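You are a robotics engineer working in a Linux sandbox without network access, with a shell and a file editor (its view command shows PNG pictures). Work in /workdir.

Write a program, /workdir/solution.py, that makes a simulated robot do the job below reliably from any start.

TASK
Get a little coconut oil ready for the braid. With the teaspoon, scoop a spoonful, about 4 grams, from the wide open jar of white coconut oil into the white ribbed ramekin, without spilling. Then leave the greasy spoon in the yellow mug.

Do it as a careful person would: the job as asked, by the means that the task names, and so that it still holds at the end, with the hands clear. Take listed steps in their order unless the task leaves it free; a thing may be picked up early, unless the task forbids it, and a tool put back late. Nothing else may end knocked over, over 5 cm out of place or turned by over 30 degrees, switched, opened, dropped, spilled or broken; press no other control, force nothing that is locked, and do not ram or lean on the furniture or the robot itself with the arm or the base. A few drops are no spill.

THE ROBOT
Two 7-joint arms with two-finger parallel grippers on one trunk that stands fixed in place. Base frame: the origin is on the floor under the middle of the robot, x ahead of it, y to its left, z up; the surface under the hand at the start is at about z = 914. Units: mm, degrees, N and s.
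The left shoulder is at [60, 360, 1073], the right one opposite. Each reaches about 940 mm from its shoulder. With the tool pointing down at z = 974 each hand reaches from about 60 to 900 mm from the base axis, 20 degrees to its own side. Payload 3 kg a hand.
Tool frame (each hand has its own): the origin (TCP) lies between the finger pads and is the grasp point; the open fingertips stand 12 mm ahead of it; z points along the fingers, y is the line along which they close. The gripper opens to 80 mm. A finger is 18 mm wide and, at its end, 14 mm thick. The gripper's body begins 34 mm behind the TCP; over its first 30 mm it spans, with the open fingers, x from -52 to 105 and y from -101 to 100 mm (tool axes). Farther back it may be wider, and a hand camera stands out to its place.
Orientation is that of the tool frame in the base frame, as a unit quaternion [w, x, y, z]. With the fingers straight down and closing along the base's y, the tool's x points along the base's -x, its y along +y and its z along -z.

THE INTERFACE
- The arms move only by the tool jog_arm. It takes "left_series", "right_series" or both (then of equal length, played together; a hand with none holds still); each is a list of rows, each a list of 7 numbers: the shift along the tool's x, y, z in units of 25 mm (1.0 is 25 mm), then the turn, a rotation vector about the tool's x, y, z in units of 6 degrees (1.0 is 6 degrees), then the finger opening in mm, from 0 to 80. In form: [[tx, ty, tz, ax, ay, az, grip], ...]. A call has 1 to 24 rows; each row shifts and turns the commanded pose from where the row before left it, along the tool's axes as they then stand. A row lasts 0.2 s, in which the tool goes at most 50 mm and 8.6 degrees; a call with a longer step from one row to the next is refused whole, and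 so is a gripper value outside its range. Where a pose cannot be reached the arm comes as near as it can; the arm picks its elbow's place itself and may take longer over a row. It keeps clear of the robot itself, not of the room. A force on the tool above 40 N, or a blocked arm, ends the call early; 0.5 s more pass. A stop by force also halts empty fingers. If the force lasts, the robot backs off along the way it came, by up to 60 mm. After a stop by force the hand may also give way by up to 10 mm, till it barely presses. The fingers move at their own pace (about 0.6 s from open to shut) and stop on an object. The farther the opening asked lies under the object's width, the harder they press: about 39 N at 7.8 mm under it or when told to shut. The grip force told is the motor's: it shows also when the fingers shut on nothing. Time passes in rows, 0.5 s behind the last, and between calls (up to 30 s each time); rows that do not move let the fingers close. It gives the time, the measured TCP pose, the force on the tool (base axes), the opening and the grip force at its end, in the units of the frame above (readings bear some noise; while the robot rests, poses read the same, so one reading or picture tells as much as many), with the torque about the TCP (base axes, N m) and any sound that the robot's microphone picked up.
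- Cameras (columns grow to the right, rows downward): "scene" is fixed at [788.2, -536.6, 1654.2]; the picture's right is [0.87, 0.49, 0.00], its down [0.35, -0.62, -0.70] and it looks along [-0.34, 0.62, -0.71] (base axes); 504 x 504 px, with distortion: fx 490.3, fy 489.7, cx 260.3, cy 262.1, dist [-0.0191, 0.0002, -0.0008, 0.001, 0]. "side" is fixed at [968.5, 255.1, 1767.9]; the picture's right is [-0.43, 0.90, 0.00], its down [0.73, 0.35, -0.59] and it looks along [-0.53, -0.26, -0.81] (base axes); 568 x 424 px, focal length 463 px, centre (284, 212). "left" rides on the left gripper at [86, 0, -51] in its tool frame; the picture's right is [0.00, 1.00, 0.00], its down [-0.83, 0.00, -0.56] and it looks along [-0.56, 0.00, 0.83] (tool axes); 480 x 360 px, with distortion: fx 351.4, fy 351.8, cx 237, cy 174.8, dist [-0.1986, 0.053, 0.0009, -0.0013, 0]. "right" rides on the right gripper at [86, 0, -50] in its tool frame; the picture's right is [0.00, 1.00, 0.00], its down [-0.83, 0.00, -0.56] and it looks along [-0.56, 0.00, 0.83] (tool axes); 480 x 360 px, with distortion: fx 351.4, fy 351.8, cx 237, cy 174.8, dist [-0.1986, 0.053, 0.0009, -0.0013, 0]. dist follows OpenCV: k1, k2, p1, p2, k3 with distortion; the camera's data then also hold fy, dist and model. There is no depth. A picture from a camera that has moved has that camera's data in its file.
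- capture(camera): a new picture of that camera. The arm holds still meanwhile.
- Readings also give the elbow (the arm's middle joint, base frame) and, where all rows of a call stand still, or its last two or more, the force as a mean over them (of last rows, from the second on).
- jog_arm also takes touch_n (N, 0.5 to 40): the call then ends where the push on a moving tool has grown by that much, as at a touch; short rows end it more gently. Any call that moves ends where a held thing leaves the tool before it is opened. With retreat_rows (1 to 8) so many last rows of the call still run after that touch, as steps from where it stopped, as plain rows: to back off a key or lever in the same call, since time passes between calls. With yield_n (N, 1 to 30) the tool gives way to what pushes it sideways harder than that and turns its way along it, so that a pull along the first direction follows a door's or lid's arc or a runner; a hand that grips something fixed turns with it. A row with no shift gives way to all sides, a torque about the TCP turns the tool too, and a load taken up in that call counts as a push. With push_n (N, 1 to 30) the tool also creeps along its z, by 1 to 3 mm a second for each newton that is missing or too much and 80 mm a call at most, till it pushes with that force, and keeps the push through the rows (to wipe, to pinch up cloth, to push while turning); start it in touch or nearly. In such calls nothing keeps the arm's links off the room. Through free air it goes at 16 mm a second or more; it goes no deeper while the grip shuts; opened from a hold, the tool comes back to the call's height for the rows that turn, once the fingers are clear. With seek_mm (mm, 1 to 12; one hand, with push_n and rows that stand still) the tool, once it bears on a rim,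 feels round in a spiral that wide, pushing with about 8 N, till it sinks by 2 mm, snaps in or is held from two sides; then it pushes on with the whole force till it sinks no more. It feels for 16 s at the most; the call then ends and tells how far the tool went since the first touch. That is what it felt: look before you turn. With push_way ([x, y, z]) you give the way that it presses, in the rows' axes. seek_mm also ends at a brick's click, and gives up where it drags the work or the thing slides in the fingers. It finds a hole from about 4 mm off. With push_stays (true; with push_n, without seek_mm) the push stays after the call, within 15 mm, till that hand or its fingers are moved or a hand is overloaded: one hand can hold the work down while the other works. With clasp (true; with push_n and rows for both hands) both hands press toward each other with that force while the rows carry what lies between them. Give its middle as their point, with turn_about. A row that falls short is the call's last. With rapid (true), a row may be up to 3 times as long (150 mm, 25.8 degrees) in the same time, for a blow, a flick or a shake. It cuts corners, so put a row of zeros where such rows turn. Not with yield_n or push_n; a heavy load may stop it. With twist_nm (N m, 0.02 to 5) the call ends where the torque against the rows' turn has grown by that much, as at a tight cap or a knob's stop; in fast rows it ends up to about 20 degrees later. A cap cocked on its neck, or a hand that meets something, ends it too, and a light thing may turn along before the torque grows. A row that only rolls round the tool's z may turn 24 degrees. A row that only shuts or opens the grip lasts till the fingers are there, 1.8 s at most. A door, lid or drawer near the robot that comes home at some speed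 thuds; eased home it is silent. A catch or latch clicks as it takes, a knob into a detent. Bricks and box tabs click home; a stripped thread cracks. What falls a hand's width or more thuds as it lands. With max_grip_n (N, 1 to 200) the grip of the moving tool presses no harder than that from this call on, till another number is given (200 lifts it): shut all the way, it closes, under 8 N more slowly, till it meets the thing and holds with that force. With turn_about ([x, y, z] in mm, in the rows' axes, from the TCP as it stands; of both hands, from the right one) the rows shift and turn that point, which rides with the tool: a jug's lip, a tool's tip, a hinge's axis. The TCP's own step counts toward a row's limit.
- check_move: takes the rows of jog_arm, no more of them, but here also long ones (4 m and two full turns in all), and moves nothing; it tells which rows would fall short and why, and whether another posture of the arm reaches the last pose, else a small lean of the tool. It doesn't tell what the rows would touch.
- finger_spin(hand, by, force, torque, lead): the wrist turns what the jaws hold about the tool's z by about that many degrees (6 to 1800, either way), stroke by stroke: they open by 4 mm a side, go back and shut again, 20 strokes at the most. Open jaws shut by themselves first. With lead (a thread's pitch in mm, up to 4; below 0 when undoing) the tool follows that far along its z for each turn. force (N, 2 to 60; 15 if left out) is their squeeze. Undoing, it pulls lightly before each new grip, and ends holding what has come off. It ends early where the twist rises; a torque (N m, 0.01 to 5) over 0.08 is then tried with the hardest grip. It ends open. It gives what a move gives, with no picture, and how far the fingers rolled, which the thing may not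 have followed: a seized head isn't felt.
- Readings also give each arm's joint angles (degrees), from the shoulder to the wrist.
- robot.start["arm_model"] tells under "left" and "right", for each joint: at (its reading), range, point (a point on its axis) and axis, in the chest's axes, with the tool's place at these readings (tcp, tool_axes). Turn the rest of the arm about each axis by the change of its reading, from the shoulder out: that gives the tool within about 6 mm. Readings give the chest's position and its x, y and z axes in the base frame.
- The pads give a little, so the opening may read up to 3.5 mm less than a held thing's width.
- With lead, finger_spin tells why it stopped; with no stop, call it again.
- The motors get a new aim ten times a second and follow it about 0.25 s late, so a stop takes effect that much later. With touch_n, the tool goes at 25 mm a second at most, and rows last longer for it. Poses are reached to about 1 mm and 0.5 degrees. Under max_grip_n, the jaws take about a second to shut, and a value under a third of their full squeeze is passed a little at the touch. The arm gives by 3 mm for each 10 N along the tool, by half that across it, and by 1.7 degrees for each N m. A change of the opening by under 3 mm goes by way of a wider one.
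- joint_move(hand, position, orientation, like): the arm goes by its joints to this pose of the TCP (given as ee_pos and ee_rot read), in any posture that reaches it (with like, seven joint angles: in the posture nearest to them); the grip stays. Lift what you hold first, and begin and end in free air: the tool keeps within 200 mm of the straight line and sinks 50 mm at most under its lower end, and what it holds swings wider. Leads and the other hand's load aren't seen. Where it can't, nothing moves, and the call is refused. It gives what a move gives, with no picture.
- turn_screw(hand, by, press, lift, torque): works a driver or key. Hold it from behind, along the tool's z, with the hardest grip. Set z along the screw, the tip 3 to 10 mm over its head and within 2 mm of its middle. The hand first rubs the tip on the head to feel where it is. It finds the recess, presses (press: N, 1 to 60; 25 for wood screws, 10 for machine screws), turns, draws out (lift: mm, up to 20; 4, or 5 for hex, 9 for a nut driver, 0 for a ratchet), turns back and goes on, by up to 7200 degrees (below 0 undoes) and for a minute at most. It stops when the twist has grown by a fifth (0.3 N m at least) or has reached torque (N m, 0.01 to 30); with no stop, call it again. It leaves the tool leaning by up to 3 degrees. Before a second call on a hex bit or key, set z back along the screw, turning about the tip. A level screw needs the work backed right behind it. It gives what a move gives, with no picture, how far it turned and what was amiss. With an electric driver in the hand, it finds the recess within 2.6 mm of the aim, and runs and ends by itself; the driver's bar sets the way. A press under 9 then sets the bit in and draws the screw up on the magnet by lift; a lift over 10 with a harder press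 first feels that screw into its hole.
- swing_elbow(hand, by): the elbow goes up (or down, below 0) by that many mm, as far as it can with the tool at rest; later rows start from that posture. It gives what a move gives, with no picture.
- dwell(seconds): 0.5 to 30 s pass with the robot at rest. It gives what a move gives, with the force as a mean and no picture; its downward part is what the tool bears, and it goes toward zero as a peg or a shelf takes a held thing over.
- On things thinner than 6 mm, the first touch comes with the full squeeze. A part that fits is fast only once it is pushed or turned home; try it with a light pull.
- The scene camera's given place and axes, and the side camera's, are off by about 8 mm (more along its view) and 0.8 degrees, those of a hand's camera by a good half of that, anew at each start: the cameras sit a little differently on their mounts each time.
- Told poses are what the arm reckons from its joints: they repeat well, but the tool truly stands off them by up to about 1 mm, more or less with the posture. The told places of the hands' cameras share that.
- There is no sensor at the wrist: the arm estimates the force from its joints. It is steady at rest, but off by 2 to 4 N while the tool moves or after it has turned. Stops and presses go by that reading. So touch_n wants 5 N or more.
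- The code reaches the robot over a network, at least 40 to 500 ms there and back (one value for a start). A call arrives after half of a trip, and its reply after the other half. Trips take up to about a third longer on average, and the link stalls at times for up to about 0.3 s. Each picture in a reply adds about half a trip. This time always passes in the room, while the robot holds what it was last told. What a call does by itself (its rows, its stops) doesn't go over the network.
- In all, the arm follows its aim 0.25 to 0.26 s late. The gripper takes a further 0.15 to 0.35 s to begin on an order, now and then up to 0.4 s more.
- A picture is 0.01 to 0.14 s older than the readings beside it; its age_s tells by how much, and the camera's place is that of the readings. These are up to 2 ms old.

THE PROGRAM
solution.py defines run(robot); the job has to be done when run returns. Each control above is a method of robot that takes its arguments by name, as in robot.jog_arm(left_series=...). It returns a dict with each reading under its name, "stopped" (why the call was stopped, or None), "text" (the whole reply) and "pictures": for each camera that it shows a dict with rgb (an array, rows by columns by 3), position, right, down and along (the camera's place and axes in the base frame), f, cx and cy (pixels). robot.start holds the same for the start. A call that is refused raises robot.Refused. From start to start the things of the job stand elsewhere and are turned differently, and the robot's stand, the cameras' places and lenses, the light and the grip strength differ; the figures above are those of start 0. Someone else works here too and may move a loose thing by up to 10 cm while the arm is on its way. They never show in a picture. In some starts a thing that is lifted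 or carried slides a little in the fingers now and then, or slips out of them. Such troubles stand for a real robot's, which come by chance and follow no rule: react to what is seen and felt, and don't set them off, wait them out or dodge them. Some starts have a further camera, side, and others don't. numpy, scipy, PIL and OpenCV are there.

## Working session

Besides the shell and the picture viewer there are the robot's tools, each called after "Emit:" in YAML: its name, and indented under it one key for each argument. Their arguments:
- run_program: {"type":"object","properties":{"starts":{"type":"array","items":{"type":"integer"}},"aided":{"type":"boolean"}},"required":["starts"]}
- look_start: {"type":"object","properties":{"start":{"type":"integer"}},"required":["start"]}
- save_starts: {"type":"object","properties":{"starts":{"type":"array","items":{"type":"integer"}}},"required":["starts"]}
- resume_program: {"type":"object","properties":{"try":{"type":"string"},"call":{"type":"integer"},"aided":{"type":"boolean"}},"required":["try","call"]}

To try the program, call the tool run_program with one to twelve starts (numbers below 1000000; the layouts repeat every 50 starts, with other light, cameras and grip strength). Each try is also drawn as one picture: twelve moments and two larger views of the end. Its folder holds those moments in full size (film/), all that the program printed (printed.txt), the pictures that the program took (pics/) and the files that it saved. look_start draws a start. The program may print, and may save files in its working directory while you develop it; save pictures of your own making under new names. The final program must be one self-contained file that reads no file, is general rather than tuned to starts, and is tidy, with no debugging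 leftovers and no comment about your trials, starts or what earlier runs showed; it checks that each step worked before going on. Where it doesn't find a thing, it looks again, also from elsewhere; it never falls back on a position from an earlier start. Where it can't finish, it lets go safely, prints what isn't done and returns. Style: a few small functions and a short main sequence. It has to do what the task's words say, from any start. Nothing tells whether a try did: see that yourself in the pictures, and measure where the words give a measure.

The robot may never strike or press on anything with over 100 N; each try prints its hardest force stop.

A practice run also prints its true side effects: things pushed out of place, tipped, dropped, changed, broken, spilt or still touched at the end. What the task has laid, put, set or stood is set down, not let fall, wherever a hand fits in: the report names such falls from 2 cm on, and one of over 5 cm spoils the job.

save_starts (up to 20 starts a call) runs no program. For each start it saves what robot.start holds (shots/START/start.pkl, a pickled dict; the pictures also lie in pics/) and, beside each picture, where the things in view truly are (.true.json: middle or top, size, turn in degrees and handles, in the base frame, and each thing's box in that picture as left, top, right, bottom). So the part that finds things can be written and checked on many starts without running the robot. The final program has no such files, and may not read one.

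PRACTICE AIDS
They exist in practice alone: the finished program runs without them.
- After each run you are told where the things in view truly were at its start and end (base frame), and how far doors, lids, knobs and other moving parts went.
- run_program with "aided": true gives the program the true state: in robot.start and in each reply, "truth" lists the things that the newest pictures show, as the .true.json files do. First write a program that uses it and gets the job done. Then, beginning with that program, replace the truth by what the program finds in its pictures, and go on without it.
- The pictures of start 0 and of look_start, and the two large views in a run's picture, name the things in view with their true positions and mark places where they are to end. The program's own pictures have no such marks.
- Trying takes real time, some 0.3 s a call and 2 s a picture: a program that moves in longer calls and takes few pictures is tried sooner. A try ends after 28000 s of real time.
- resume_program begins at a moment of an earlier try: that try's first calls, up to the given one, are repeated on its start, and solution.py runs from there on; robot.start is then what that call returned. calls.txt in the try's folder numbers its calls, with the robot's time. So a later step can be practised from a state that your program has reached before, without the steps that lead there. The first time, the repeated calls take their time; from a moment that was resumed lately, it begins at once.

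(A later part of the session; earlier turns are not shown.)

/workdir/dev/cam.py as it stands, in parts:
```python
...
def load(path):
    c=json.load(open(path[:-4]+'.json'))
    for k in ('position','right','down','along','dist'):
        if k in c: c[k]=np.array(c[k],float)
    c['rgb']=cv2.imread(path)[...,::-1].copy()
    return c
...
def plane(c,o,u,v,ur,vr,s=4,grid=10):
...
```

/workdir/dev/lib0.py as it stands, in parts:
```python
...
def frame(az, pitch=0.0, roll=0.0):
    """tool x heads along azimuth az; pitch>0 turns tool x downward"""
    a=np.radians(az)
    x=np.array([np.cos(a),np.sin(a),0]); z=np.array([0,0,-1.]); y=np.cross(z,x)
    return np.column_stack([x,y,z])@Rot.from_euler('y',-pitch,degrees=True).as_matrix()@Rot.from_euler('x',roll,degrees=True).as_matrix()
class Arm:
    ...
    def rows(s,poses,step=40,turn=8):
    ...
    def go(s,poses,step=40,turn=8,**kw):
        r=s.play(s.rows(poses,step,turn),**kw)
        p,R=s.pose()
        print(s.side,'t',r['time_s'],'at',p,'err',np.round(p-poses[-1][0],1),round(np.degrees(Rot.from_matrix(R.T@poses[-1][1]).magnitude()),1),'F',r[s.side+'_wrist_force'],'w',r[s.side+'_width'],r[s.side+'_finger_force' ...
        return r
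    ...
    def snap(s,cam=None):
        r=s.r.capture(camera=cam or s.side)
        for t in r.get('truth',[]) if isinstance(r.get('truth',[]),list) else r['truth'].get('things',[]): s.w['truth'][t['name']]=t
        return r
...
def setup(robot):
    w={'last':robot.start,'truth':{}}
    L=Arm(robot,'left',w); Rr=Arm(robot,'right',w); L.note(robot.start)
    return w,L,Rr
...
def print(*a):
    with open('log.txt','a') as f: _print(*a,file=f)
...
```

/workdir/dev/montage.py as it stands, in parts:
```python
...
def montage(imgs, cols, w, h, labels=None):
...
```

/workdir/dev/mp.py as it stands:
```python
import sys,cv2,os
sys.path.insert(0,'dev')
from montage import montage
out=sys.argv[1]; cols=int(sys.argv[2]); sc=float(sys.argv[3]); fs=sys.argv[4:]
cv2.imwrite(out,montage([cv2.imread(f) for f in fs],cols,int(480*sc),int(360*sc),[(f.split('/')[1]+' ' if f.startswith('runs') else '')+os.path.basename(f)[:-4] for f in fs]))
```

```bash
cd /workdir && sed -n '/^def run/,$p' runs/006_start0/solution.py; for d in runs/006_start0 runs/006_start10 runs/006_start17; do echo == $d; grep -E "STOP|left t" $d/log.txt | sed -e 's/ err.*F/ F/; s/ q .*//' | awk '{print}' | cut -c1-100 | head -48; done
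```

```text
def run(robot):
    global TILT,GR
    w,L,R=setup(robot)
    T=w['truth']
    for s,tilt in ((-15,15),(-15,15),(0,10),(-28,20),(-28,20),(-15,25)):
        TILT=tilt; t=np.radians(tilt)
        GR=np.array([s-12*np.sin(t),0,-(9*np.sin(t)+0.5+12*np.cos(t))])
        for i in range(2):
            sp=np.array(T['teaspoon']['centre']); sp[2]=914; az=T['teaspoon']['yaw']
            L.grip=30.
            L.go([sp_pose(np.zeros(3),sp+[0,0,40],az,0)]); robot.dwell(seconds=1); L.snap()
        sp=np.array(T['teaspoon']['centre']); sp[2]=914; az=T['teaspoon']['yaw']
        L.go([sp_pose(np.zeros(3),sp+[0,0,20],az,0),sp_pose(np.zeros(3),sp,az,0)],step=8,touch_n=6)
        L.setgrip(0)
        def rel(tag):
            p,Rm=L.pose(); t=T['teaspoon']
            print('#',s,tilt,tag,L.last['time_s'],'w',L.last['left_width'],'rel',np.round(frame(az).T@(t['centre']-p),1),'tilt',t['tilt'],'dyaw',t['yaw']-az)
        rel('grip')
        for z in (100,200,100,200,100,200,2):
            L.go([sp_pose(np.zeros(3),sp+[0,0,z],az,0)],step=20); rel(z)
            if L.last['left_width']<1: break
        L.setgrip(30)
        p,Rm=L.pose(); L.go([(p*[1,1,0]+[0,0,1100],Rm)]); L.snap()
== runs/006_start0
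left t 2.1 at [630.7 267.  968.3] F [0.6, -1.3, 1.9] w 30.0 0.1
left t 5.2 at [631.8 267.6 968.2] F [0.6, -1.4, 1.1] w 30.0 0.1
left t 9.6 at [631.6 267.2 929.4] F [-2.1, -0.4, -0.3] w 30.0 0.0
left t 12.7 at [ 631.8  267.9 1028. ] F [-0.8, -1.6, 0.7] w 6.0 39.3
left t 14.7 at [ 631.8  267.7 1128.1] F [-1.0, -0.2, 0.6] w 6.0 39.2
left t 16.5 at [ 631.5  266.7 1029.1] F [-0.6, -1.0, 0.7] w 5.8 38.7
left t 18.2 at [ 631.3  267.1 1127.1] F [-0.9, -0.1, 0.5] w 5.8 38.7
left t 20.0 at [ 631.9  267.4 1029.3] F [-0.6, -0.7, -1.1] w 5.8 39.1
left t 21.7 at [ 631.8  267.  1128.2] F [-0.2, -0.2, 0.4] w 5.8 38.6
left t 24.5 at [631.9 267.6 930.4] F [-1.8, 0.7, 1.3] w 5.8 39.4
left t 27.9 at [ 631.7  267.6 1100. ] F [-1.0, 0.5, -0.8] w 29.8 0.1
left t 29.8 at [635.  268.4 968.1] F [-0.9, 0.0, 1.8] w 29.8 0.0
left t 32.9 at [635.  268.3 968.2] F [-1.3, -0.3, 1.1] w 29.8 0.1
left t 37.4 at [633.8 268.2 929.4] F [0.0, -0.9, -0.2] w 29.8 0.0
left t 40.5 at [ 634.3  268.8 1028.2] F [-0.4, 0.2, -1.3] w 0.0 29.5
left t 43.2 at [ 634.3  268.7 1100.4] F [0.6, 0.1, -0.1] w 30.0 0.0
left t 45.4 at [627.5 271.9 967.1] F [0.0, -0.8, -1.2] w 30.0 0.0
left t 48.4 at [627.9 270.8 969. ] F [0.2, -0.1, -1.4] w 30.0 0.0
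left t 52.9 at [628.4 272.  927.9] F [-0.3, 1.3, 0.4] w 30.0 0.1
left t 56.2 at [ 628.5  271.2 1027.8] F [0.3, 0.7, -0.4] w 4.8 38.9
left t 58.2 at [ 627.   271.1 1127.4] F [0.1, 0.6, -1.0] w 0.0 30.7
left t 60.5 at [ 627.   270.8 1100.1] F [-0.2, -1.0, 0.7] w 30.0 0.0
left t 67.5 at [621.2 266.3 974.8] F [1.0, -1.5, 5.0] w 30.0 0.0
left t 70.6 at [621.2 266.3 975. ] F [2.0, -2.1, 5.4] w 30.0 0.0
left t 73.7 at [621.1 266.2 973.8] F [1.3, -0.3, -0.3] w 30.0 0.1
left t 76.0 at [621.2 266.  975. ] F [0.8, 0.7, -0.2] w 0.0 29.9
left t 78.3 at [620.8 263.4 985.4] F [-0.2, -0.1, -1.5] w 30.0 0.0
left t 79.6 at [621.4 263.  984.6] F [-0.2, 0.6, -0.4] w 30.0 0.1
left t 82.7 at [621.5 263.1 984.7] F [0.6, 0.8, 0.0] w 30.0 0.1
left t 85.8 at [621.3 264.1 983.7] F [-0.2, 0.0, 0.1] w 30.0 0.1
left t 88.1 at [621.1 264.  984.6] F [-0.5, -0.9, 0.6] w 0.0 30.5
left t 90.4 at [621.1 261.4 993.7] F [-0.5, -0.5, 0.2] w 30.0 0.1
left t 91.8 at [621.3 261.8 993.7] F [-1.4, -0.3, -1.0] w 30.0 0.0
left t 94.9 at [621.9 261.3 992.4] F [-0.5, -0.5, 0.0] w 30.0 0.0
left t 97.9 at [622.  261.1 990.7] F [0.6, -0.1, 0.3] w 30.0 0.1
left t 100.3 at [622.5 260.1 991.9] F [0.4, 0.3, 0.4] w 0.0 30.5
left t 102.6 at [ 622.1  261.6 1010.4] F [-0.8, 0.6, -0.4] w 30.0 0.1
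== runs/006_start10
left t 2.5 at [520.4 278.6 968.7] F [0.7, 1.1, 3.4] w 29.7 0.1
left t 5.9 at [520.3 278.6 968.6] F [-1.2, 2.3, 1.1] w 29.7 0.1
left t 10.6 at [521.  278.5 928.6] F [-1.0, 0.1, 1.3] w 29.7 0.1
left t 13.8 at [ 521.4  279.  1028.1] F [0.0, -0.7, 0.2] w 0.0 26.0
left t 16.4 at [ 520.8  278.7 1100. ] F [1.0, -2.0, -1.0] w 30.0 0.2
left t 18.4 at [533.4 274.6 968.9] F [-1.1, -0.4, 1.0] w 30.0 0.0
left t 21.5 at [533.9 274.3 968.1] F [-1.0, -2.1, 0.9] w 30.0 0.0
left t 26.1 at [534.3 275.7 928.2] F [-0.4, -1.5, 0.0] w 30.0 0.0
left t 29.5 at [ 533.3  274.2 1028.2] F [2.1, 0.5, -0.6] w 6.4 33.1
left t 31.5 at [ 534.   275.  1128.4] F [1.0, 1.4, -2.2] w 6.4 33.3
left t 33.3 at [ 533.6  273.9 1028.8] F [0.1, 1.9, -1.0] w 6.4 33.0
left t 35.1 at [ 533.   275.  1127.8] F [0.8, -0.3, -1.6] w 6.4 33.1
left t 36.8 at [ 534.5  275.1 1029. ] F [-0.8, 1.9, -0.5] w 6.4 33.5
left t 38.6 at [ 533.4  275.  1128.7] F [-0.5, -0.4, -0.4] w 6.4 33.1
STOP stopped in row 9 (left hand): the held thing left the tool; the commanded pose is now the measu
left t 41.0 at [532.9 274.1 993. ] F [0.3, -1.7, 0.3] w 0.0 25.8
left t 44.0 at [ 533.   274.7 1099.9] F [1.0, 0.3, 0.5] w 30.0 0.0
left t 46.1 at [523.2 269.4 968.5] F [-0.1, -0.3, 2.1] w 30.0 0.0
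left t 49.3 at [523.6 270.4 967.1] F [-1.2, -0.4, 0.9] w 30.0 0.1
left t 53.9 at [524.5 270.7 927.9] F [0.4, 1.6, 0.5] w 30.0 0.2
STOP stopped in row 6 (left hand): the held thing left the tool; the commanded pose is now the measu
left t 57.5 at [ 523.7  270.3 1027.2] F [-0.2, 0.0, 0.4] w 0.0 26.0
left t 60.3 at [ 523.5  270.2 1100.4] F [-0.2, 0.9, -1.0] w 30.0 0.0
left t 62.3 at [562.  254.2 968.7] F [2.1, 1.6, 0.4] w 30.0 0.1
left t 65.5 at [562.3 254.5 968.4] F [0.0, 0.0, -0.3] w 30.0 0.1
left t 70.1 at [563.  254.5 929.5] F [0.0, 1.3, 0.8] w 30.0 0.1
left t 73.2 at [ 562.6  254.7 1028.6] F [0.3, 0.7, -2.4] w 6.7 33.1
left t 75.2 at [ 562.3  253.7 1128.8] F [1.5, -0.2, -3.4] w 6.7 32.9
left t 77.0 at [ 563.1  253.8 1028.8] F [2.3, -0.5, 2.0] w 6.7 33.1
left t 79.0 at [ 563.1  254.9 1129.1] F [0.2, 0.2, -0.3] w 0.0 25.9
left t 81.4 at [ 562.6  255.1 1100. ] F [1.5, 1.2, -0.3] w 30.0 0.1
left t 83.5 at [593.1 243.2 969.2] F [3.5, 3.3, -0.6] w 30.0 0.1
left t 86.7 at [592.8 242.1 968.7] F [0.9, 0.1, -0.9] w 30.0 0.1
left t 91.3 at [593.3 242.9 928.6] F [-0.2, 1.5, 2.9] w 30.0 0.1
STOP stopped in row 6 (left hand): the held thing left the tool; the commanded pose is now the measu
left t 95.2 at [ 593.4  242.3 1028.6] F [0.9, 0.0, 1.0] w 0.0 25.5
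left t 97.8 at [ 593.5  242.5 1100.1] F [-0.7, 0.7, -0.2] w 30.0 0.1
left t 99.8 at [591.9 238.6 969.5] F [0.2, -0.2, 2.0] w 30.0 0.1
left t 103.0 at [593.5 239.  968.2] F [-1.6, -0.2, -0.1] w 30.0 0.1
left t 107.5 at [593.3 238.7 929.3] F [2.4, -0.2, 1.9] w 30.0 0.0
left t 110.7 at [ 592.8  239.4 1029.4] F [2.9, 0.3, -0.2] w 5.9 32.9
left t 112.5 at [ 592.5  238.3 1128.6] F [2.6, -0.7, -0.5] w 5.9 33.3
left t 114.2 at [ 592.8  239.3 1030. ] F [2.3, -0.2, 1.3] w 5.9 33.2
left t 116.1 at [ 593.9  238.3 1129. ] F [3.3, 0.6, -0.6] w 5.9 33.3
left t 117.9 at [ 592.7  238.8 1028.9] F [2.7, -0.6, 1.3] w 5.9 32.7
left t 119.8 at [ 593.3  238.6 1129.1] F [3.2, -0.8, 1.1] w 5.9 33.1
left t 122.6 at [593.2 239.  931.9] F [2.7, -0.3, 1.8] w 5.9 32.5
left t 125.6 at [ 592.6  240.3 1099.6] F [2.6, 0.0, 0.5] w 30.0 0.1
== runs/006_start17
left t 2.7 at [573.5 101.6 968.3] F [-1.4, 0.7, 1.0] w 30.4 0.0
left t 5.7 at [622.   68.7 968.6] F [-1.8, 0.9, 0.4] w 30.4 0.0
left t 9.8 at [622.4  68.  928.2] F [-1.3, -0.7, 1.4] w 30.4 0.1
left t 12.7 at [ 622.8   67.7 1028.1] F [-1.3, -1.8, -0.6] w 6.1 33.1
left t 14.6 at [ 622.7   68.4 1128.4] F [1.5, -0.4, -0.7] w 6.1 35.0
left t 16.2 at [ 622.4   67.6 1029.1] F [-0.9, 0.0, 1.2] w 6.1 34.0
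left t 17.9 at [ 622.    68.1 1127.7] F [1.4, 0.3, -1.6] w 6.0 33.7
left t 19.6 at [ 623.3   68.2 1029.2] F [-0.3, -0.8, 1.4] w 6.0 33.9
left t 21.2 at [ 621.9   68.6 1127.5] F [2.1, -1.0, -0.2] w 5.8 33.7
left t 23.9 at [623.1  67.  930.8] F [0.9, -0.3, 2.0] w 5.9 34.3
left t 26.8 at [ 622.5   67.5 1099.4] F [0.4, 0.0, -0.5] w 29.8 0.1
left t 28.5 at [625.2  65.3 969.7] F [1.5, 0.6, 0.9] w 29.8 0.1
left t 31.3 at [624.5  65.3 967.9] F [2.1, 1.3, 0.2] w 29.8 0.0
left t 35.3 at [624.5  64.4 928.4] F [-0.1, -1.7, 2.3] w 29.8 0.1
left t 38.5 at [ 624.1   65.6 1028.8] F [1.1, -2.0, -0.4] w 6.1 33.8
left t 40.1 at [ 624.2   64.9 1128.6] F [-0.5, -1.9, -0.8] w 6.1 34.0
left t 42.0 at [ 624.6   65.3 1028.5] F [-1.3, -2.4, 0.9] w 6.1 34.0
left t 43.6 at [ 624.2   64.9 1128.2] F [-1.1, -2.2, -0.7] w 6.0 34.0
left t 45.3 at [ 624.5   65.3 1028.8] F [-0.2, -1.2, 1.1] w 6.0 34.1
left t 46.9 at [ 624.3   65.3 1127.9] F [-0.6, -1.6, 0.3] w 5.8 33.7
left t 49.6 at [623.9  64.9 930.6] F [0.0, -0.2, 2.7] w 5.8 34.0
left t 52.5 at [ 623.9   65.5 1100.1] F [-0.6, -1.8, -0.5] w 29.8 0.1
left t 54.2 at [613.6  73.1 969. ] F [0.9, -0.9, -0.2] w 29.8 0.1
left t 57.0 at [613.9  72.4 966.5] F [1.8, -0.8, -0.1] w 29.8 0.0
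left t 61.1 at [613.8  72.9 928.3] F [-1.6, 0.1, 1.5] w 29.8 0.0
left t 64.0 at [ 613.5   72.6 1027.6] F [0.1, -0.5, 0.1] w 5.0 34.8
left t 65.9 at [ 614.5   72.5 1127.2] F [-2.1, -0.5, -0.7] w 5.0 33.7
left t 67.5 at [ 613.7   72.  1028.7] F [-3.2, -2.2, 1.2] w 5.0 33.9
left t 69.2 at [ 613.7   72.6 1127.3] F [-1.4, -0.9, 0.8] w 5.0 34.2
left t 70.9 at [ 613.8   73.6 1028.6] F [-1.5, -1.6, 2.5] w 5.0 34.0
left t 72.5 at [ 613.5   72.5 1127.7] F [-2.7, -0.2, 1.2] w 5.0 33.8
left t 75.2 at [613.8  73.3 930.1] F [-0.2, -0.7, 0.2] w 5.0 34.2
left t 78.1 at [ 613.9   75.  1100. ] F [-1.1, -0.5, -1.3] w 30.1 0.1
left t 80.0 at [637.4  53.6 968.7] F [-1.7, 0.3, 1.3] w 30.1 0.1
left t 82.7 at [637.6  54.7 968.6] F [-2.0, -0.6, 0.6] w 30.1 0.0
left t 86.8 at [637.3  54.9 928.6] F [0.5, 0.0, 1.9] w 30.1 0.0
left t 90.0 at [ 637.1   54.2 1029.1] F [0.2, -0.9, -1.9] w 6.7 34.4
left t 91.6 at [ 637.7   54.8 1128.4] F [0.3, 0.4, -0.8] w 6.6 34.5
left t 93.3 at [ 637.6   53.8 1029.6] F [0.2, -0.7, 1.6] w 6.6 34.4
left t 94.9 at [ 637.5   54.9 1128.7] F [-0.5, -0.1, 1.4] w 6.6 33.9
left t 96.6 at [ 637.1   54.7 1028.5] F [0.1, -1.5, 1.2] w 6.6 34.2
left t 98.4 at [ 637.9   55.  1128.5] F [0.1, -0.5, 0.1] w 6.6 34.0
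left t 101.1 at [637.5  54.6 930.5] F [-0.7, 0.0, 0.8] w 8.2 0.1
left t 104.4 at [ 638.4   54.4 1099.3] F [1.3, -0.1, -0.2] w 30.4 0.1
left t 106.3 at [669.4  30.9 968.4] F [0.3, 0.5, 0.0] w 30.4 0.1
left t 109.0 at [669.4  31.2 968.9] F [0.0, -0.2, 0.2] w 30.4 0.0
left t 113.2 at [670.   30.5 929.3] F [-0.1, -0.3, 2.0] w 30.4 0.0
left t 116.1 at [ 669.6   30.9 1028.3] F [0.6, -2.1, -0.7] w 6.7 34.2
```

```bash
cd /workdir && cat dev/montage.py; ls shots/0/pics; python3 dev/mp.py tmp/m.png 4 0.8 $(for i in 1 2 3 4 5 6; do echo shots/$i/pics/000_left.png shots/$i/pics/000_right.png; done)
```

```text
import sys, pickle, numpy as np, cv2
def montage(imgs, cols, w, h, labels=None):
    rows=(len(imgs)+cols-1)//cols
    M=np.zeros((rows*h,cols*w,3),np.uint8)
    for i,im in enumerate(imgs):
        s=min(w/im.shape[1],h/im.shape[0])
        im=cv2.resize(im,None,fx=s,fy=s,interpolation=cv2.INTER_AREA if s<1 else cv2.INTER_CUBIC)[:h,:w].copy()
        if labels: cv2.putText(im,str(labels[i]),(4,16),0,0.55,(0,255,255),2)
        M[i//cols*h:i//cols*h+im.shape[0],i%cols*w:i%cols*w+im.shape[1]]=im
    return M
if __name__=='__main__':
    cam=sys.argv[1]; ids=[int(a) for a in sys.argv[3:]]
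    ims=[];lab=[]
    for i in ids:
        s=pickle.load(open(f'shots/{i}/start.pkl','rb'))
        if cam in s['pictures']: ims.append(s['pictures'][cam]['rgb'][...,::-1]); lab.append(i)
    cv2.imwrite(sys.argv[2],montage(ims,4,480,400,lab))
000_left.json
000_left.png
000_left.true.json
000_right.json
000_right.png
000_right.true.json
000_scene.json
000_scene.png
000_scene.true.json
000_side.json
000_side.png
000_side.true.json
```

View /workdir/tmp/m.png

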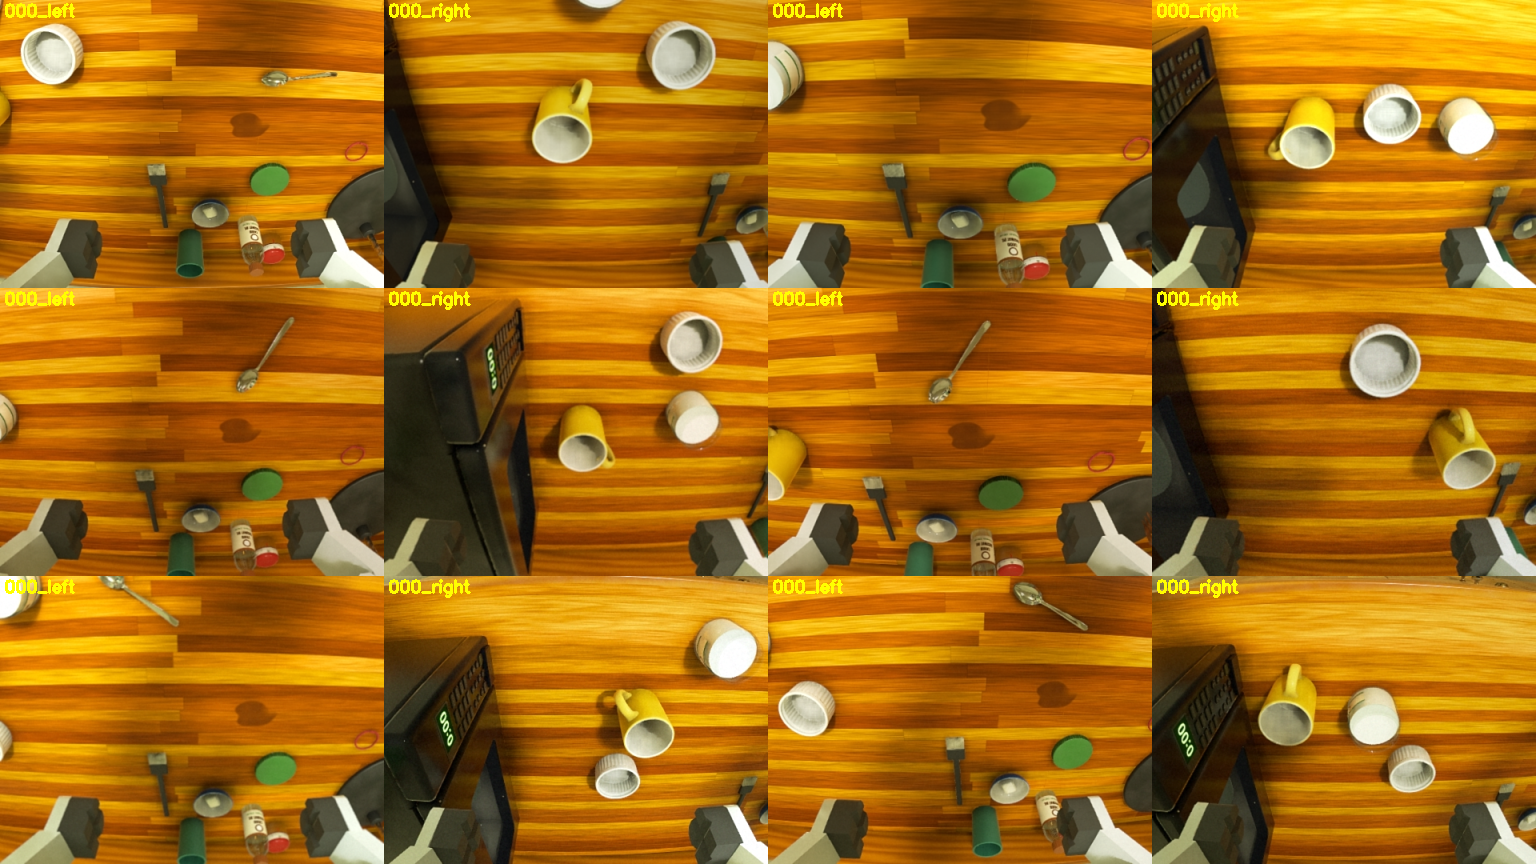

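```bash
cd /workdir && cat > dev/t1.py <<'E'
import sys,pickle,numpy as np,cv2
sys.path.insert(0,'dev')
from cam import *; from montage import montage
from scipy.spatial.transform import Rotation as Rot
ims=[];lab=[]
for i in range(12):
    s=pickle.load(open(f'shots/{i}/start.pkl','rb'))
    for side in ('left','right'):
        c=s['pictures'][side]; q=s[side+'_ee_rot']; R=Rot.from_quat([*q[1:],q[0]]).as_matrix(); p=np.array(s[side+'_ee_pos'])
        for k in ('position','right','down','along'): c[k]=np.array(c[k])
        if i<8: print(i,side,(R.T@(c['position']-p)).round(1),(R.T@c['along']).round(3),(R.T@c['right']).round(3),c['f'],c.get('fy'),c['cx'],c['cy'],c.get('dist'),c['rgb'].shape)
        if i<6:
            im=plane(c,p+R@[9,0,0],R[:,1],R[:,2],(-70,70),(-25,25),s=5)
            ims.append(im);lab.append(f'{i}{side}')
print(c['position'],c['right'],s['left_ee_rot'])
cv2.imwrite('tmp/m.png',montage(ims,2,700,250,lab))
E
python3 dev/t1.py
```

```text
0 left [ 86.9  -0.9 -49.9] [-0.562 -0.002  0.827] [0.001 1.    0.003] 351.4 351.8 237.0 174.8 [-0.1986  0.053   0.0009 -0.0013  0.    ] (360, 480, 3)
0 right [ 86.4   0.2 -49.4] [-0.563 -0.002  0.826] [0.001 1.    0.003] 351.4 351.8 237.0 174.8 [-0.1986  0.053   0.0009 -0.0013  0.    ] (360, 480, 3)
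1 left [ 86.8   0.4 -49.8] [-0.563 -0.001  0.827] [-0.     1.     0.001] 351.4 351.8 237.0 174.8 [-0.1986  0.053   0.0009 -0.0013  0.    ] (360, 480, 3)
1 right [ 85.7   0.3 -49.9] [-0.564 -0.001  0.826] [-0.001  1.     0.001] 351.4 351.8 237.0 174.8 [-0.1986  0.053   0.0009 -0.0013  0.    ] (360, 480, 3)
2 left [ 85.4  -0.3 -49.8] [-0.563 -0.     0.826] [-0.001  1.    -0.001] 351.4 351.8 237.0 174.8 [-0.1986  0.053   0.0009 -0.0013  0.    ] (360, 480, 3)
2 right [ 86.1  -0.4 -50. ] [-0.563 -0.     0.827] [-0.002  1.    -0.001] 351.4 351.8 237.0 174.8 [-0.1986  0.053   0.0009 -0.0013  0.    ] (360, 480, 3)
3 left [ 85.4   0.4 -49.9] [-0.562 -0.     0.827] [0. 1. 0.] 351.4 351.8 237.0 174.8 [-0.1986  0.053   0.0009 -0.0013  0.    ] (360, 480, 3)
3 right [ 86.2  -0.  -49.6] [-0.561  0.     0.828] [0.001 1.    0.   ] 351.4 351.8 237.0 174.8 [-0.1986  0.053   0.0009 -0.0013  0.    ] (360, 480, 3)
4 left [ 87.    0.2 -49.6] [-0.563  0.     0.826] [0.001 1.    0.   ] 351.4 351.8 237.0 174.8 [-0.1986  0.053   0.0009 -0.0013  0.    ] (360, 480, 3)
4 right [ 86.1   0.3 -49.8] [-0.563  0.     0.827] [0.001 1.    0.   ] 351.4 351.8 237.0 174.8 [-0.1986  0.053   0.0009 -0.0013  0.    ] (360, 480, 3)
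5 left [ 86.8   0.9 -49.8] [-0.562 -0.002  0.827] [-0.001  1.     0.002] 351.4 351.8 237.0 174.8 [-0.1986  0.053   0.0009 -0.0013  0.    ] (360, 480, 3)
5 right [ 86.3   0.  -49.4] [-0.563 -0.001  0.826] [-0.     1.     0.001] 351.4 351.8 237.0 174.8 [-0.1986  0.053   0.0009 -0.0013  0.    ] (360, 480, 3)
6 left [ 86.9   0.  -50. ] [-0.563 -0.001  0.826] [-0.001  1.    -0.   ] 351.4 351.8 237.0 174.8 [-0.1986  0.053   0.0009 -0.0013  0.    ] (360, 480, 3)
6 right [ 86.    0.3 -49.8] [-0.564 -0.001  0.826] [-0.001  1.     0.001] 351.4 351.8 237.0 174.8 [-0.1986  0.053   0.0009 -0.0013  0.    ] (360, 480, 3)
7 left [ 86.2  -1.1 -49.9] [-0.563 -0.001  0.827] [-0.001  1.     0.   ] 351.4 351.8 237.0 174.8 [-0.1986  0.053   0.0009 -0.0013  0.    ] (360, 480, 3)
7 right [ 86.6   0.  -49.7] [-0.563 -0.     0.827] [0.001 1.    0.   ] 351.4 351.8 237.0 174.8 [-0.1986  0.053   0.0009 -0.0013  0.    ] (360, 480, 3)
[ 511.1 -350.9 1344.4] [4.2e-03 1.0e+00 6.0e-04] [0.0, 0.001, 1.0, 0.0]
```

View /workdir/tmp/m.png

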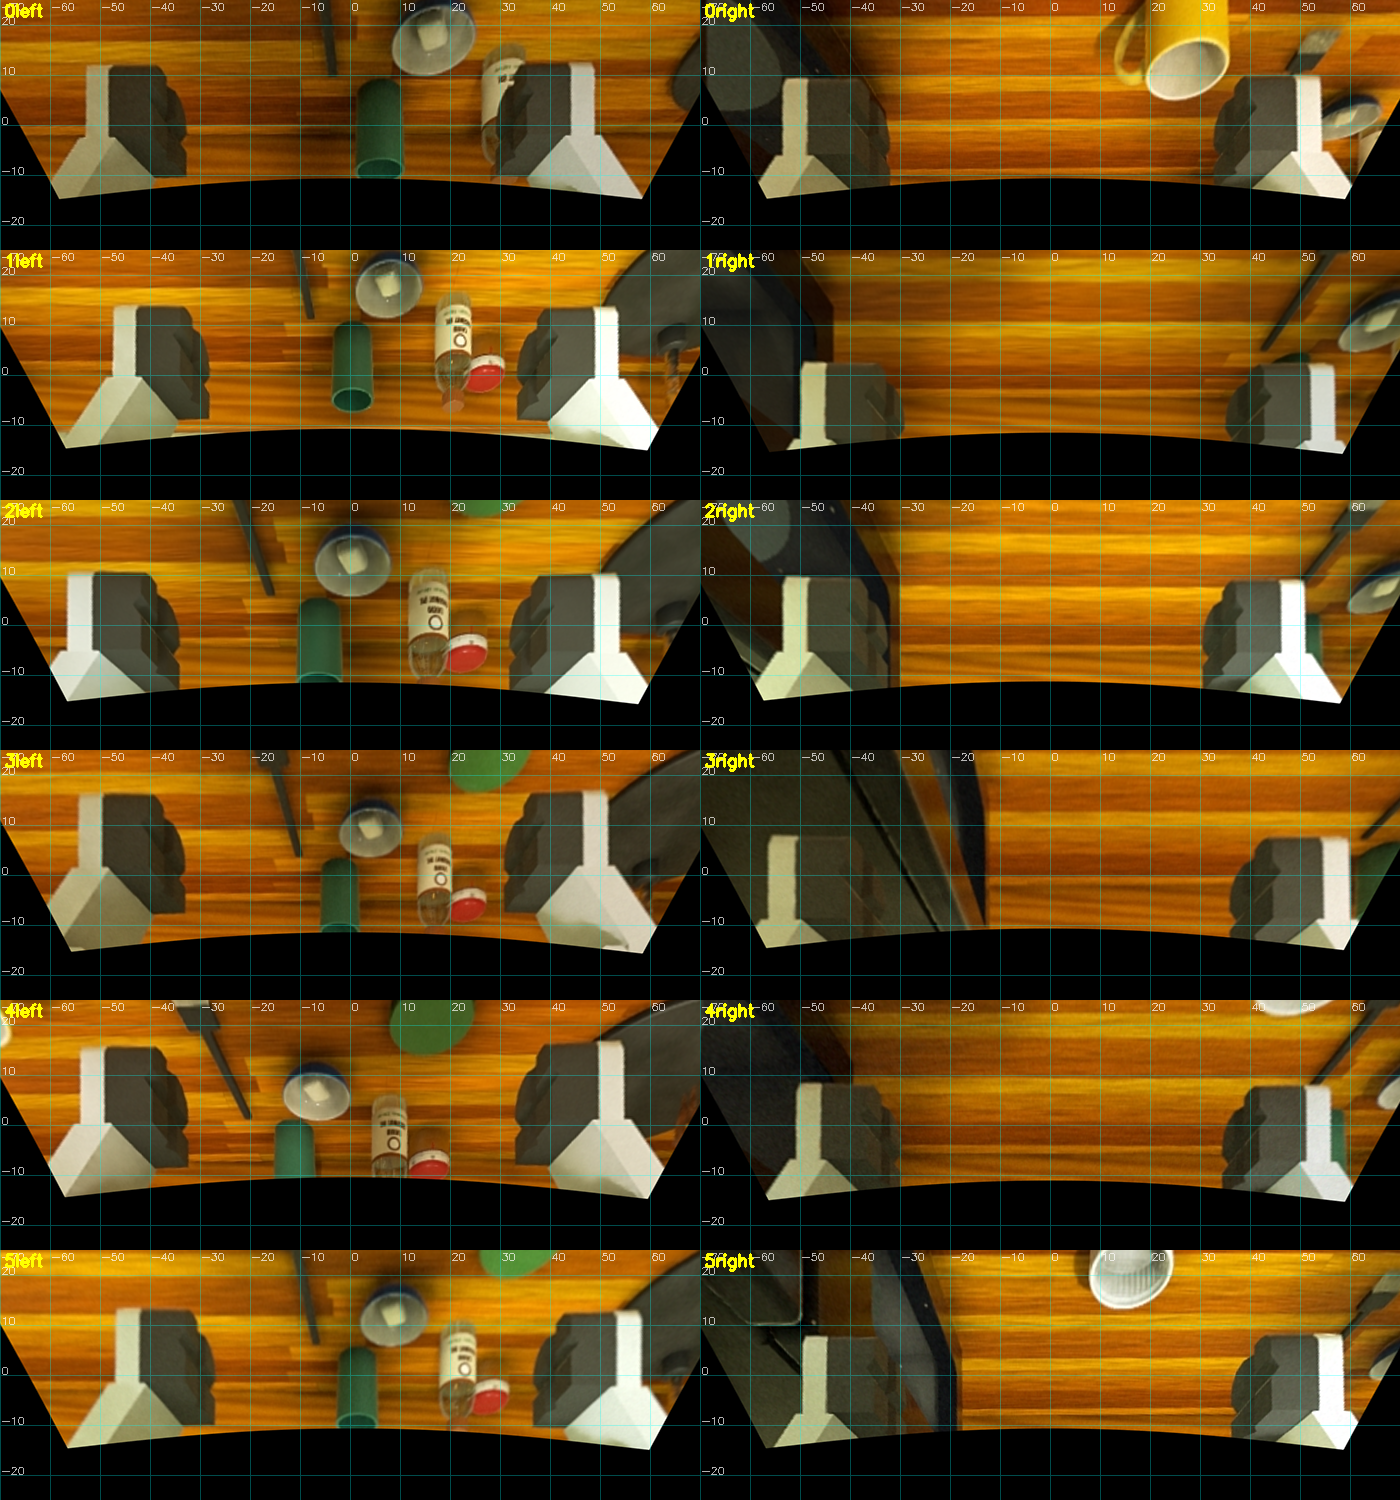

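```bash
cd /workdir && ls runs/01[3456]*/pics | grep png | tr '\n' ' '; python3 dev/mp.py tmp/m.png 4 0.8 $(ls runs/014_start52/pics/*left.png | grep -v 000_ | head -4)  $(ls runs/015_start52/pics/*left.png | grep -v 000_) $(ls runs/016_start52/pics/*left.png | grep -v 000_ | tail -5)
```

```text
026_left.png 031_left.png 032_right.png 035_left.png 037_left.png 041_left.png 042_right.png 044_left.png 047_left.png 051_left.png 052_right.png 054_left.png 057_left.png 059_left.png 062_left.png 064_left.png 067_left.png 069_left.png 072_left.png 075_left.png 076_right.png 080_left.png 084_left.png 087_left.png 027_left.png 031_left.png 033_left.png 036_left.png 039_left.png 041_left.png 043_left.png 046_left.png 048_left.png 050_left.png 
```

View /workdir/tmp/m.png

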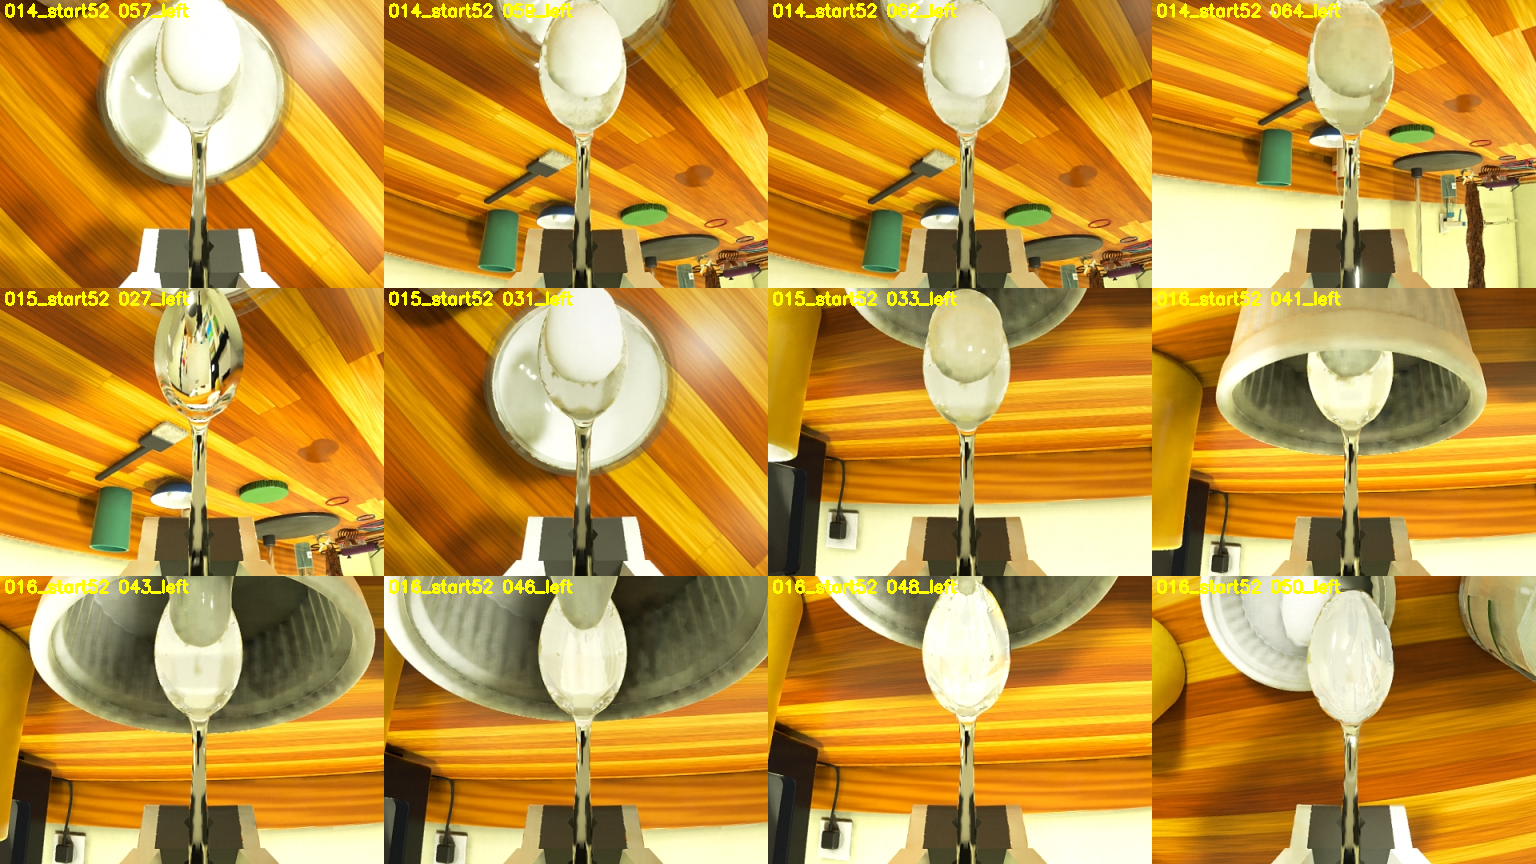

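```bash
cd /workdir && cat > dev/e10.py <<'E'
import time
def run(robot):
    w,L,R=setup(robot)
    L.grip=6.
    L.go([([520,280,1100],frame(180,0))])
    R.go([([500,-120,1240],frame(-90,0)),([500,-120,1240],frame(-90,56))]); R.snap()
    R.go([([500,-20,1180],frame(-90,56))]); R.snap()
    L.go([([520,280,1100],frame(90,0))]); R.snap()
    R.go([([500,-120,1240],frame(-90,56))]); R.snap()
    for tgt in ([([600,380,930],frame(250,-35)),([600,380,930],frame(315,-35))],[([800,-200,1000],frame(180,0))],[([600,200,1000],frame(180,0))],[([500,-100,1200],frame(180,0))]):
        t=time.time(); r=robot.check_move(left_series=L.rows(tgt,step=2000,turn=170)); print(time.time()-t,{k:v for k,v in r.items()})
E
cat dev/lib0.py dev/e10.py > solution.py
```

```text
(no output)
```

Emit:
run_program:
  starts: [2]
  aided: true

```text
start 2: the program ran to its end; ended at 12 s after 13 calls; force stops 0; side effects: none; picture: runs/017_start2/film.png
truly, at the start (base frame, mm): teaspoon middle [467.0, 276.0, 921.0], turned 51.0 degrees; coconut oil jar middle [645.0, 59.0, 954.0], turned 109.0 degrees; oil dish middle [628.0, -73.0, 937.0], turned 137.0 degrees; mug middle [654.0, -219.0, 961.0], turned -63.0 degrees; pizza key middle [503.0, -348.0, 1092.0], slid to -0.0 (shut 0.0, open 2.0); potato key middle [524.0, -348.0, 1092.0], slid to -0.0 (shut 0.0, open 2.0); popcorn key middle [545.0, -348.0, 1092.0], slid to -0.0 (shut 0.0, open 2.0); veg key middle [503.0, -348.0, 1078.0], slid to -0.0 (shut 0.0, open 2.0); plate key middle [524.0, -348.0, 1078.0], slid to -0.0 (shut 0.0, open 2.0); drink key middle [545.0, -348.0, 1078.0], slid to -0.0 (shut 0.0, open 2.0); melt key middle [503.0, -348.0, 1064.0], slid to -0.0 (shut 0.0, open 2.0); soften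 key middle [524.0, -348.0, 1064.0], slid to -0.0 (shut 0.0, open 2.0); reheat key middle [545.0, -348.0, 1064.0], slid to -0.0 (shut 0.0, open 2.0); one minute key middle [503.0, -348.0, 1050.0], slid to -0.0 (shut 0.0, open 2.0); thirty second key middle [524.0, -348.0, 1050.0], slid to -0.0 (shut 0.0, open 2.0); ten second key middle [545.0, -348.0, 1050.0], slid to -0.0 (shut 0.0, open 2.0)
truly, at the end (base frame, mm): teaspoon middle [467.0, 276.0, 921.0], turned 51.0 degrees; coconut oil jar middle [645.0, 59.0, 954.0], turned 109.0 degrees; oil dish middle [628.0, -73.0, 937.0], turned 137.0 degrees; mug middle [654.0, -219.0, 961.0], turned -63.0 degrees; pizza key middle [503.0, -348.0, 1092.0], slid to -0.0 (shut 0.0, open 2.0); potato key middle [524.0, -348.0, 1092.0], slid to -0.0 (shut 0.0, open 2.0); popcorn key middle [545.0, -348.0, 1092.0], slid to -0.0 (shut 0.0, open 2.0); veg key middle [503.0, -348.0, 1078.0], slid to -0.0 (shut 0.0, open 2.0); plate key middle [524.0, -348.0, 1078.0], slid to -0.0 (shut 0.0, open 2.0); drink key middle [545.0, -348.0, 1078.0], slid to -0.0 (shut 0.0, open 2.0); melt key middle [503.0, -348.0, 1064.0], slid to -0.0 (shut 0.0, open 2.0); soften key middle [524.0, -348.0, 1064.0], slid to -0.0 (shut 0.0, open 2.0); reheat key middle [545.0, -348.0, 1064.0], slid to -0.0 (shut 0.0, open 2.0); one minute key middle [503.0, -348.0, 1050.0], slid to -0.0 (shut 0.0, open 2.0); thirty second key middle [524.0, -348.0, 1050.0], slid to -0.0 (shut 0.0, open 2.0); ten second key middle [545.0, -348.0, 1050.0], slid to -0.0 (shut 0.0, open 2.0)
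truly, parts that move: pizza key slides from 0 (shut) to 2 (open) mm: -0 at the start, -0 to -0 on the way, -0 at the end; potato key slides from 0 (shut) to 2 (open) mm: -0 at the start, -0 to -0 on the way, -0 at the end; popcorn key slides from 0 (shut) to 2 (open) mm: -0 at the start, -0 to -0 on the way, -0 at the end; veg key slides from 0 (shut) to 2 (open) mm: -0 at the start, -0 to -0 on the way, -0 at the end; plate key slides from 0 (shut) to 2 (open) mm: -0 at the start, -0 to -0 on the way, -0 at the end; drink key slides from 0 (shut) to 2 (open) mm: -0 at the start, -0 to -0 on the way, -0 at the end; melt key slides from 0 (shut) to 2 (open) mm: -0 at the start, -0 to -0 on the way, -0 at the end; soften key slides from 0 (shut) to 2 (open) mm: -0 at the start, -0 to -0 on the way, -0 at the end
```

```bash
cd /workdir && cat runs/017_start2/log.txt | cut -c1-900; cat > dev/t2.py <<'E'
import sys,glob,numpy as np,cv2
sys.path.insert(0,'dev')
from cam import *; from montage import montage
fs=[f for f in sorted(glob.glob('runs/017_start2/pics/*right.png')) if '000_' not in f]
ims=[plane(load(f),[520,280,1100],[-1,0,0],[0,0,1],(-150,200),(-30,320),s=2,grid=25) for f in fs]
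cv2.imwrite('tmp/m.png',montage(ims,2,700,700))
E
python3 dev/t2.py
```

```text
left t 1.4 at [ 519.3  280.2 1099.5] err [-0.7  0.2 -0.5] 0.2 F [0.0, -0.3, -0.7] w 5.9 0.0 q [4.8, -15.2, 4.8, 131.0, 1.3, 64.3, 9.0]
right t 5.8 at [ 500.2 -120.1 1239.7] err [ 0.2 -0.1 -0.3] 0.3 F [1.1, -1.7, -0.6] w 80.0 0.0 q [28.8, -20.9, -14.0, 127.6, 54.8, 66.4, -95.7]
right t 7.0 at [ 499.4  -20.1 1179.3] err [-0.6 -0.1 -0.7] 0.3 F [1.6, -0.5, -0.9] w 80.0 0.2 q [34.4, -12.4, -7.2, 128.1, 63.5, 53.8, -98.6]
left t 10.1 at [ 520.   279.9 1099.9] err [ 0.  -0.1 -0.1] 0.5 F [1.2, -2.1, -0.9] w 5.9 0.1 q [14.7, -15.3, -4.5, 131.1, -1.1, 63.9, -79.7]
right t 11.4 at [ 500.  -119.5 1239.9] err [ 0.   0.5 -0.1] 0.4 F [0.7, 0.1, -0.9] w 80.0 0.1 q [28.3, -20.9, -13.4, 127.5, 54.6, 66.4, -95.0]
0.3260793685913086 {'stopped': None, 'text': 'every row is in reach', 'every row is in reach': '', 'truth': [{'name': 'teaspoon', 'centre': [467.0, 276.0, 921.0], 'size': [140.0, 29.0, 14.0], 'yaw': 51.0, 'tilt': 0, 'foot_top_z': [914.0, 928.0], 'handles': [[455.0, 261.0, 921.0]]}, {'name': 'coconut oil jar', 'centre': [645.0, 59.0, 954.0], 'size': [84.0, 84.0, 80.0], 'yaw': 109.0, 'tilt': 0, 'foot_top_z': [914.0, 994.0]}, {'name': 'oil dish', 'centre': [628.0, -73.0, 937.0], 'size': [90.0, 88.0, 46.0], 'yaw': 137.0, 'tilt': 0, 'foot_top_z': [914.0, 960.0]}, {'name': 'mug', 'centre': [654.0, -219.0, 961.0], 'size': [116.0, 78.0, 95.0], 'yaw': -63.0, 'tilt': 0, 'foot_top_z': [914.0, 1009.0], 'handles': [[679.0, -266.0, 969.0]]}, {'name': 'pizza key', 'centre': [503.0, -348.0, 1092.0], 'handles': [[503.0, -346.0, 1092.0]], 'moves': 'slides', 'axis': [0.0, -1.0, 0.0], 'now': -0.0, 'shut_ope
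0.709481954574585 {'stopped': None, 'text': 'left hand would fall short: row 1 (row 1: the arm is stretched; short by 155.0 mm and 25.0 degrees; no clear posture reaches the last pose from here)', 'left hand would fall short': 'row 1 (row 1: the arm is stretched; short by 155.0 mm and 25.0 degrees; no clear posture reaches the last pose from here)', 'truth': [{'name': 'teaspoon', 'centre': [467.0, 276.0, 921.0], 'size': [140.0, 29.0, 14.0], 'yaw': 51.0, 'tilt': 0, 'foot_top_z': [914.0, 928.0], 'handles': [[455.0, 261.0, 921.0]]}, {'name': 'coconut oil jar', 'centre': [645.0, 59.0, 954.0], 'size': [84.0, 84.0, 80.0], 'yaw': 109.0, 'tilt': 0, 'foot_top_z': [914.0, 994.0]}, {'name': 'oil dish', 'centre': [628.0, -73.0, 937.0], 'size': [90.0, 88.0, 46.0], 'yaw': 137.0, 'tilt': 0, 'foot_top_z': [914.0, 960.0]}, {'name': 'mug', 'centre': [654.0, -219.0, 961.0], 'size': [116.0, 78.0, 95.0], 'ya
0.2766439914703369 {'stopped': None, 'text': 'every row is in reach', 'every row is in reach': '', 'truth': [{'name': 'teaspoon', 'centre': [467.0, 276.0, 921.0], 'size': [140.0, 29.0, 14.0], 'yaw': 51.0, 'tilt': 0, 'foot_top_z': [914.0, 928.0], 'handles': [[455.0, 261.0, 921.0]]}, {'name': 'coconut oil jar', 'centre': [645.0, 59.0, 954.0], 'size': [84.0, 84.0, 80.0], 'yaw': 109.0, 'tilt': 0, 'foot_top_z': [914.0, 994.0]}, {'name': 'oil dish', 'centre': [628.0, -73.0, 937.0], 'size': [90.0, 88.0, 46.0], 'yaw': 137.0, 'tilt': 0, 'foot_top_z': [914.0, 960.0]}, {'name': 'mug', 'centre': [654.0, -219.0, 961.0], 'size': [116.0, 78.0, 95.0], 'yaw': -63.0, 'tilt': 0, 'foot_top_z': [914.0, 1009.0], 'handles': [[679.0, -266.0, 969.0]]}, {'name': 'pizza key', 'centre': [503.0, -348.0, 1092.0], 'handles': [[503.0, -346.0, 1092.0]], 'moves': 'slides', 'axis': [0.0, -1.0, 0.0], 'now': -0.0, 'shut_ope
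0.2691187858581543 {'stopped': None, 'text': 'every row is in reach', 'every row is in reach': '', 'truth': [{'name': 'teaspoon', 'centre': [467.0, 276.0, 921.0], 'size': [140.0, 29.0, 14.0], 'yaw': 51.0, 'tilt': 0, 'foot_top_z': [914.0, 928.0], 'handles': [[455.0, 261.0, 921.0]]}, {'name': 'coconut oil jar', 'centre': [645.0, 59.0, 954.0], 'size': [84.0, 84.0, 80.0], 'yaw': 109.0, 'tilt': 0, 'foot_top_z': [914.0, 994.0]}, {'name': 'oil dish', 'centre': [628.0, -73.0, 937.0], 'size': [90.0, 88.0, 46.0], 'yaw': 137.0, 'tilt': 0, 'foot_top_z': [914.0, 960.0]}, {'name': 'mug', 'centre': [654.0, -219.0, 961.0], 'size': [116.0, 78.0, 95.0], 'yaw': -63.0, 'tilt': 0, 'foot_top_z': [914.0, 1009.0], 'handles': [[679.0, -266.0, 969.0]]}, {'name': 'pizza key', 'centre': [503.0, -348.0, 1092.0], 'handles': [[503.0, -346.0, 1092.0]], 'moves': 'slides', 'axis': [0.0, -1.0, 0.0], 'now': -0.0, 'shut_ope
```

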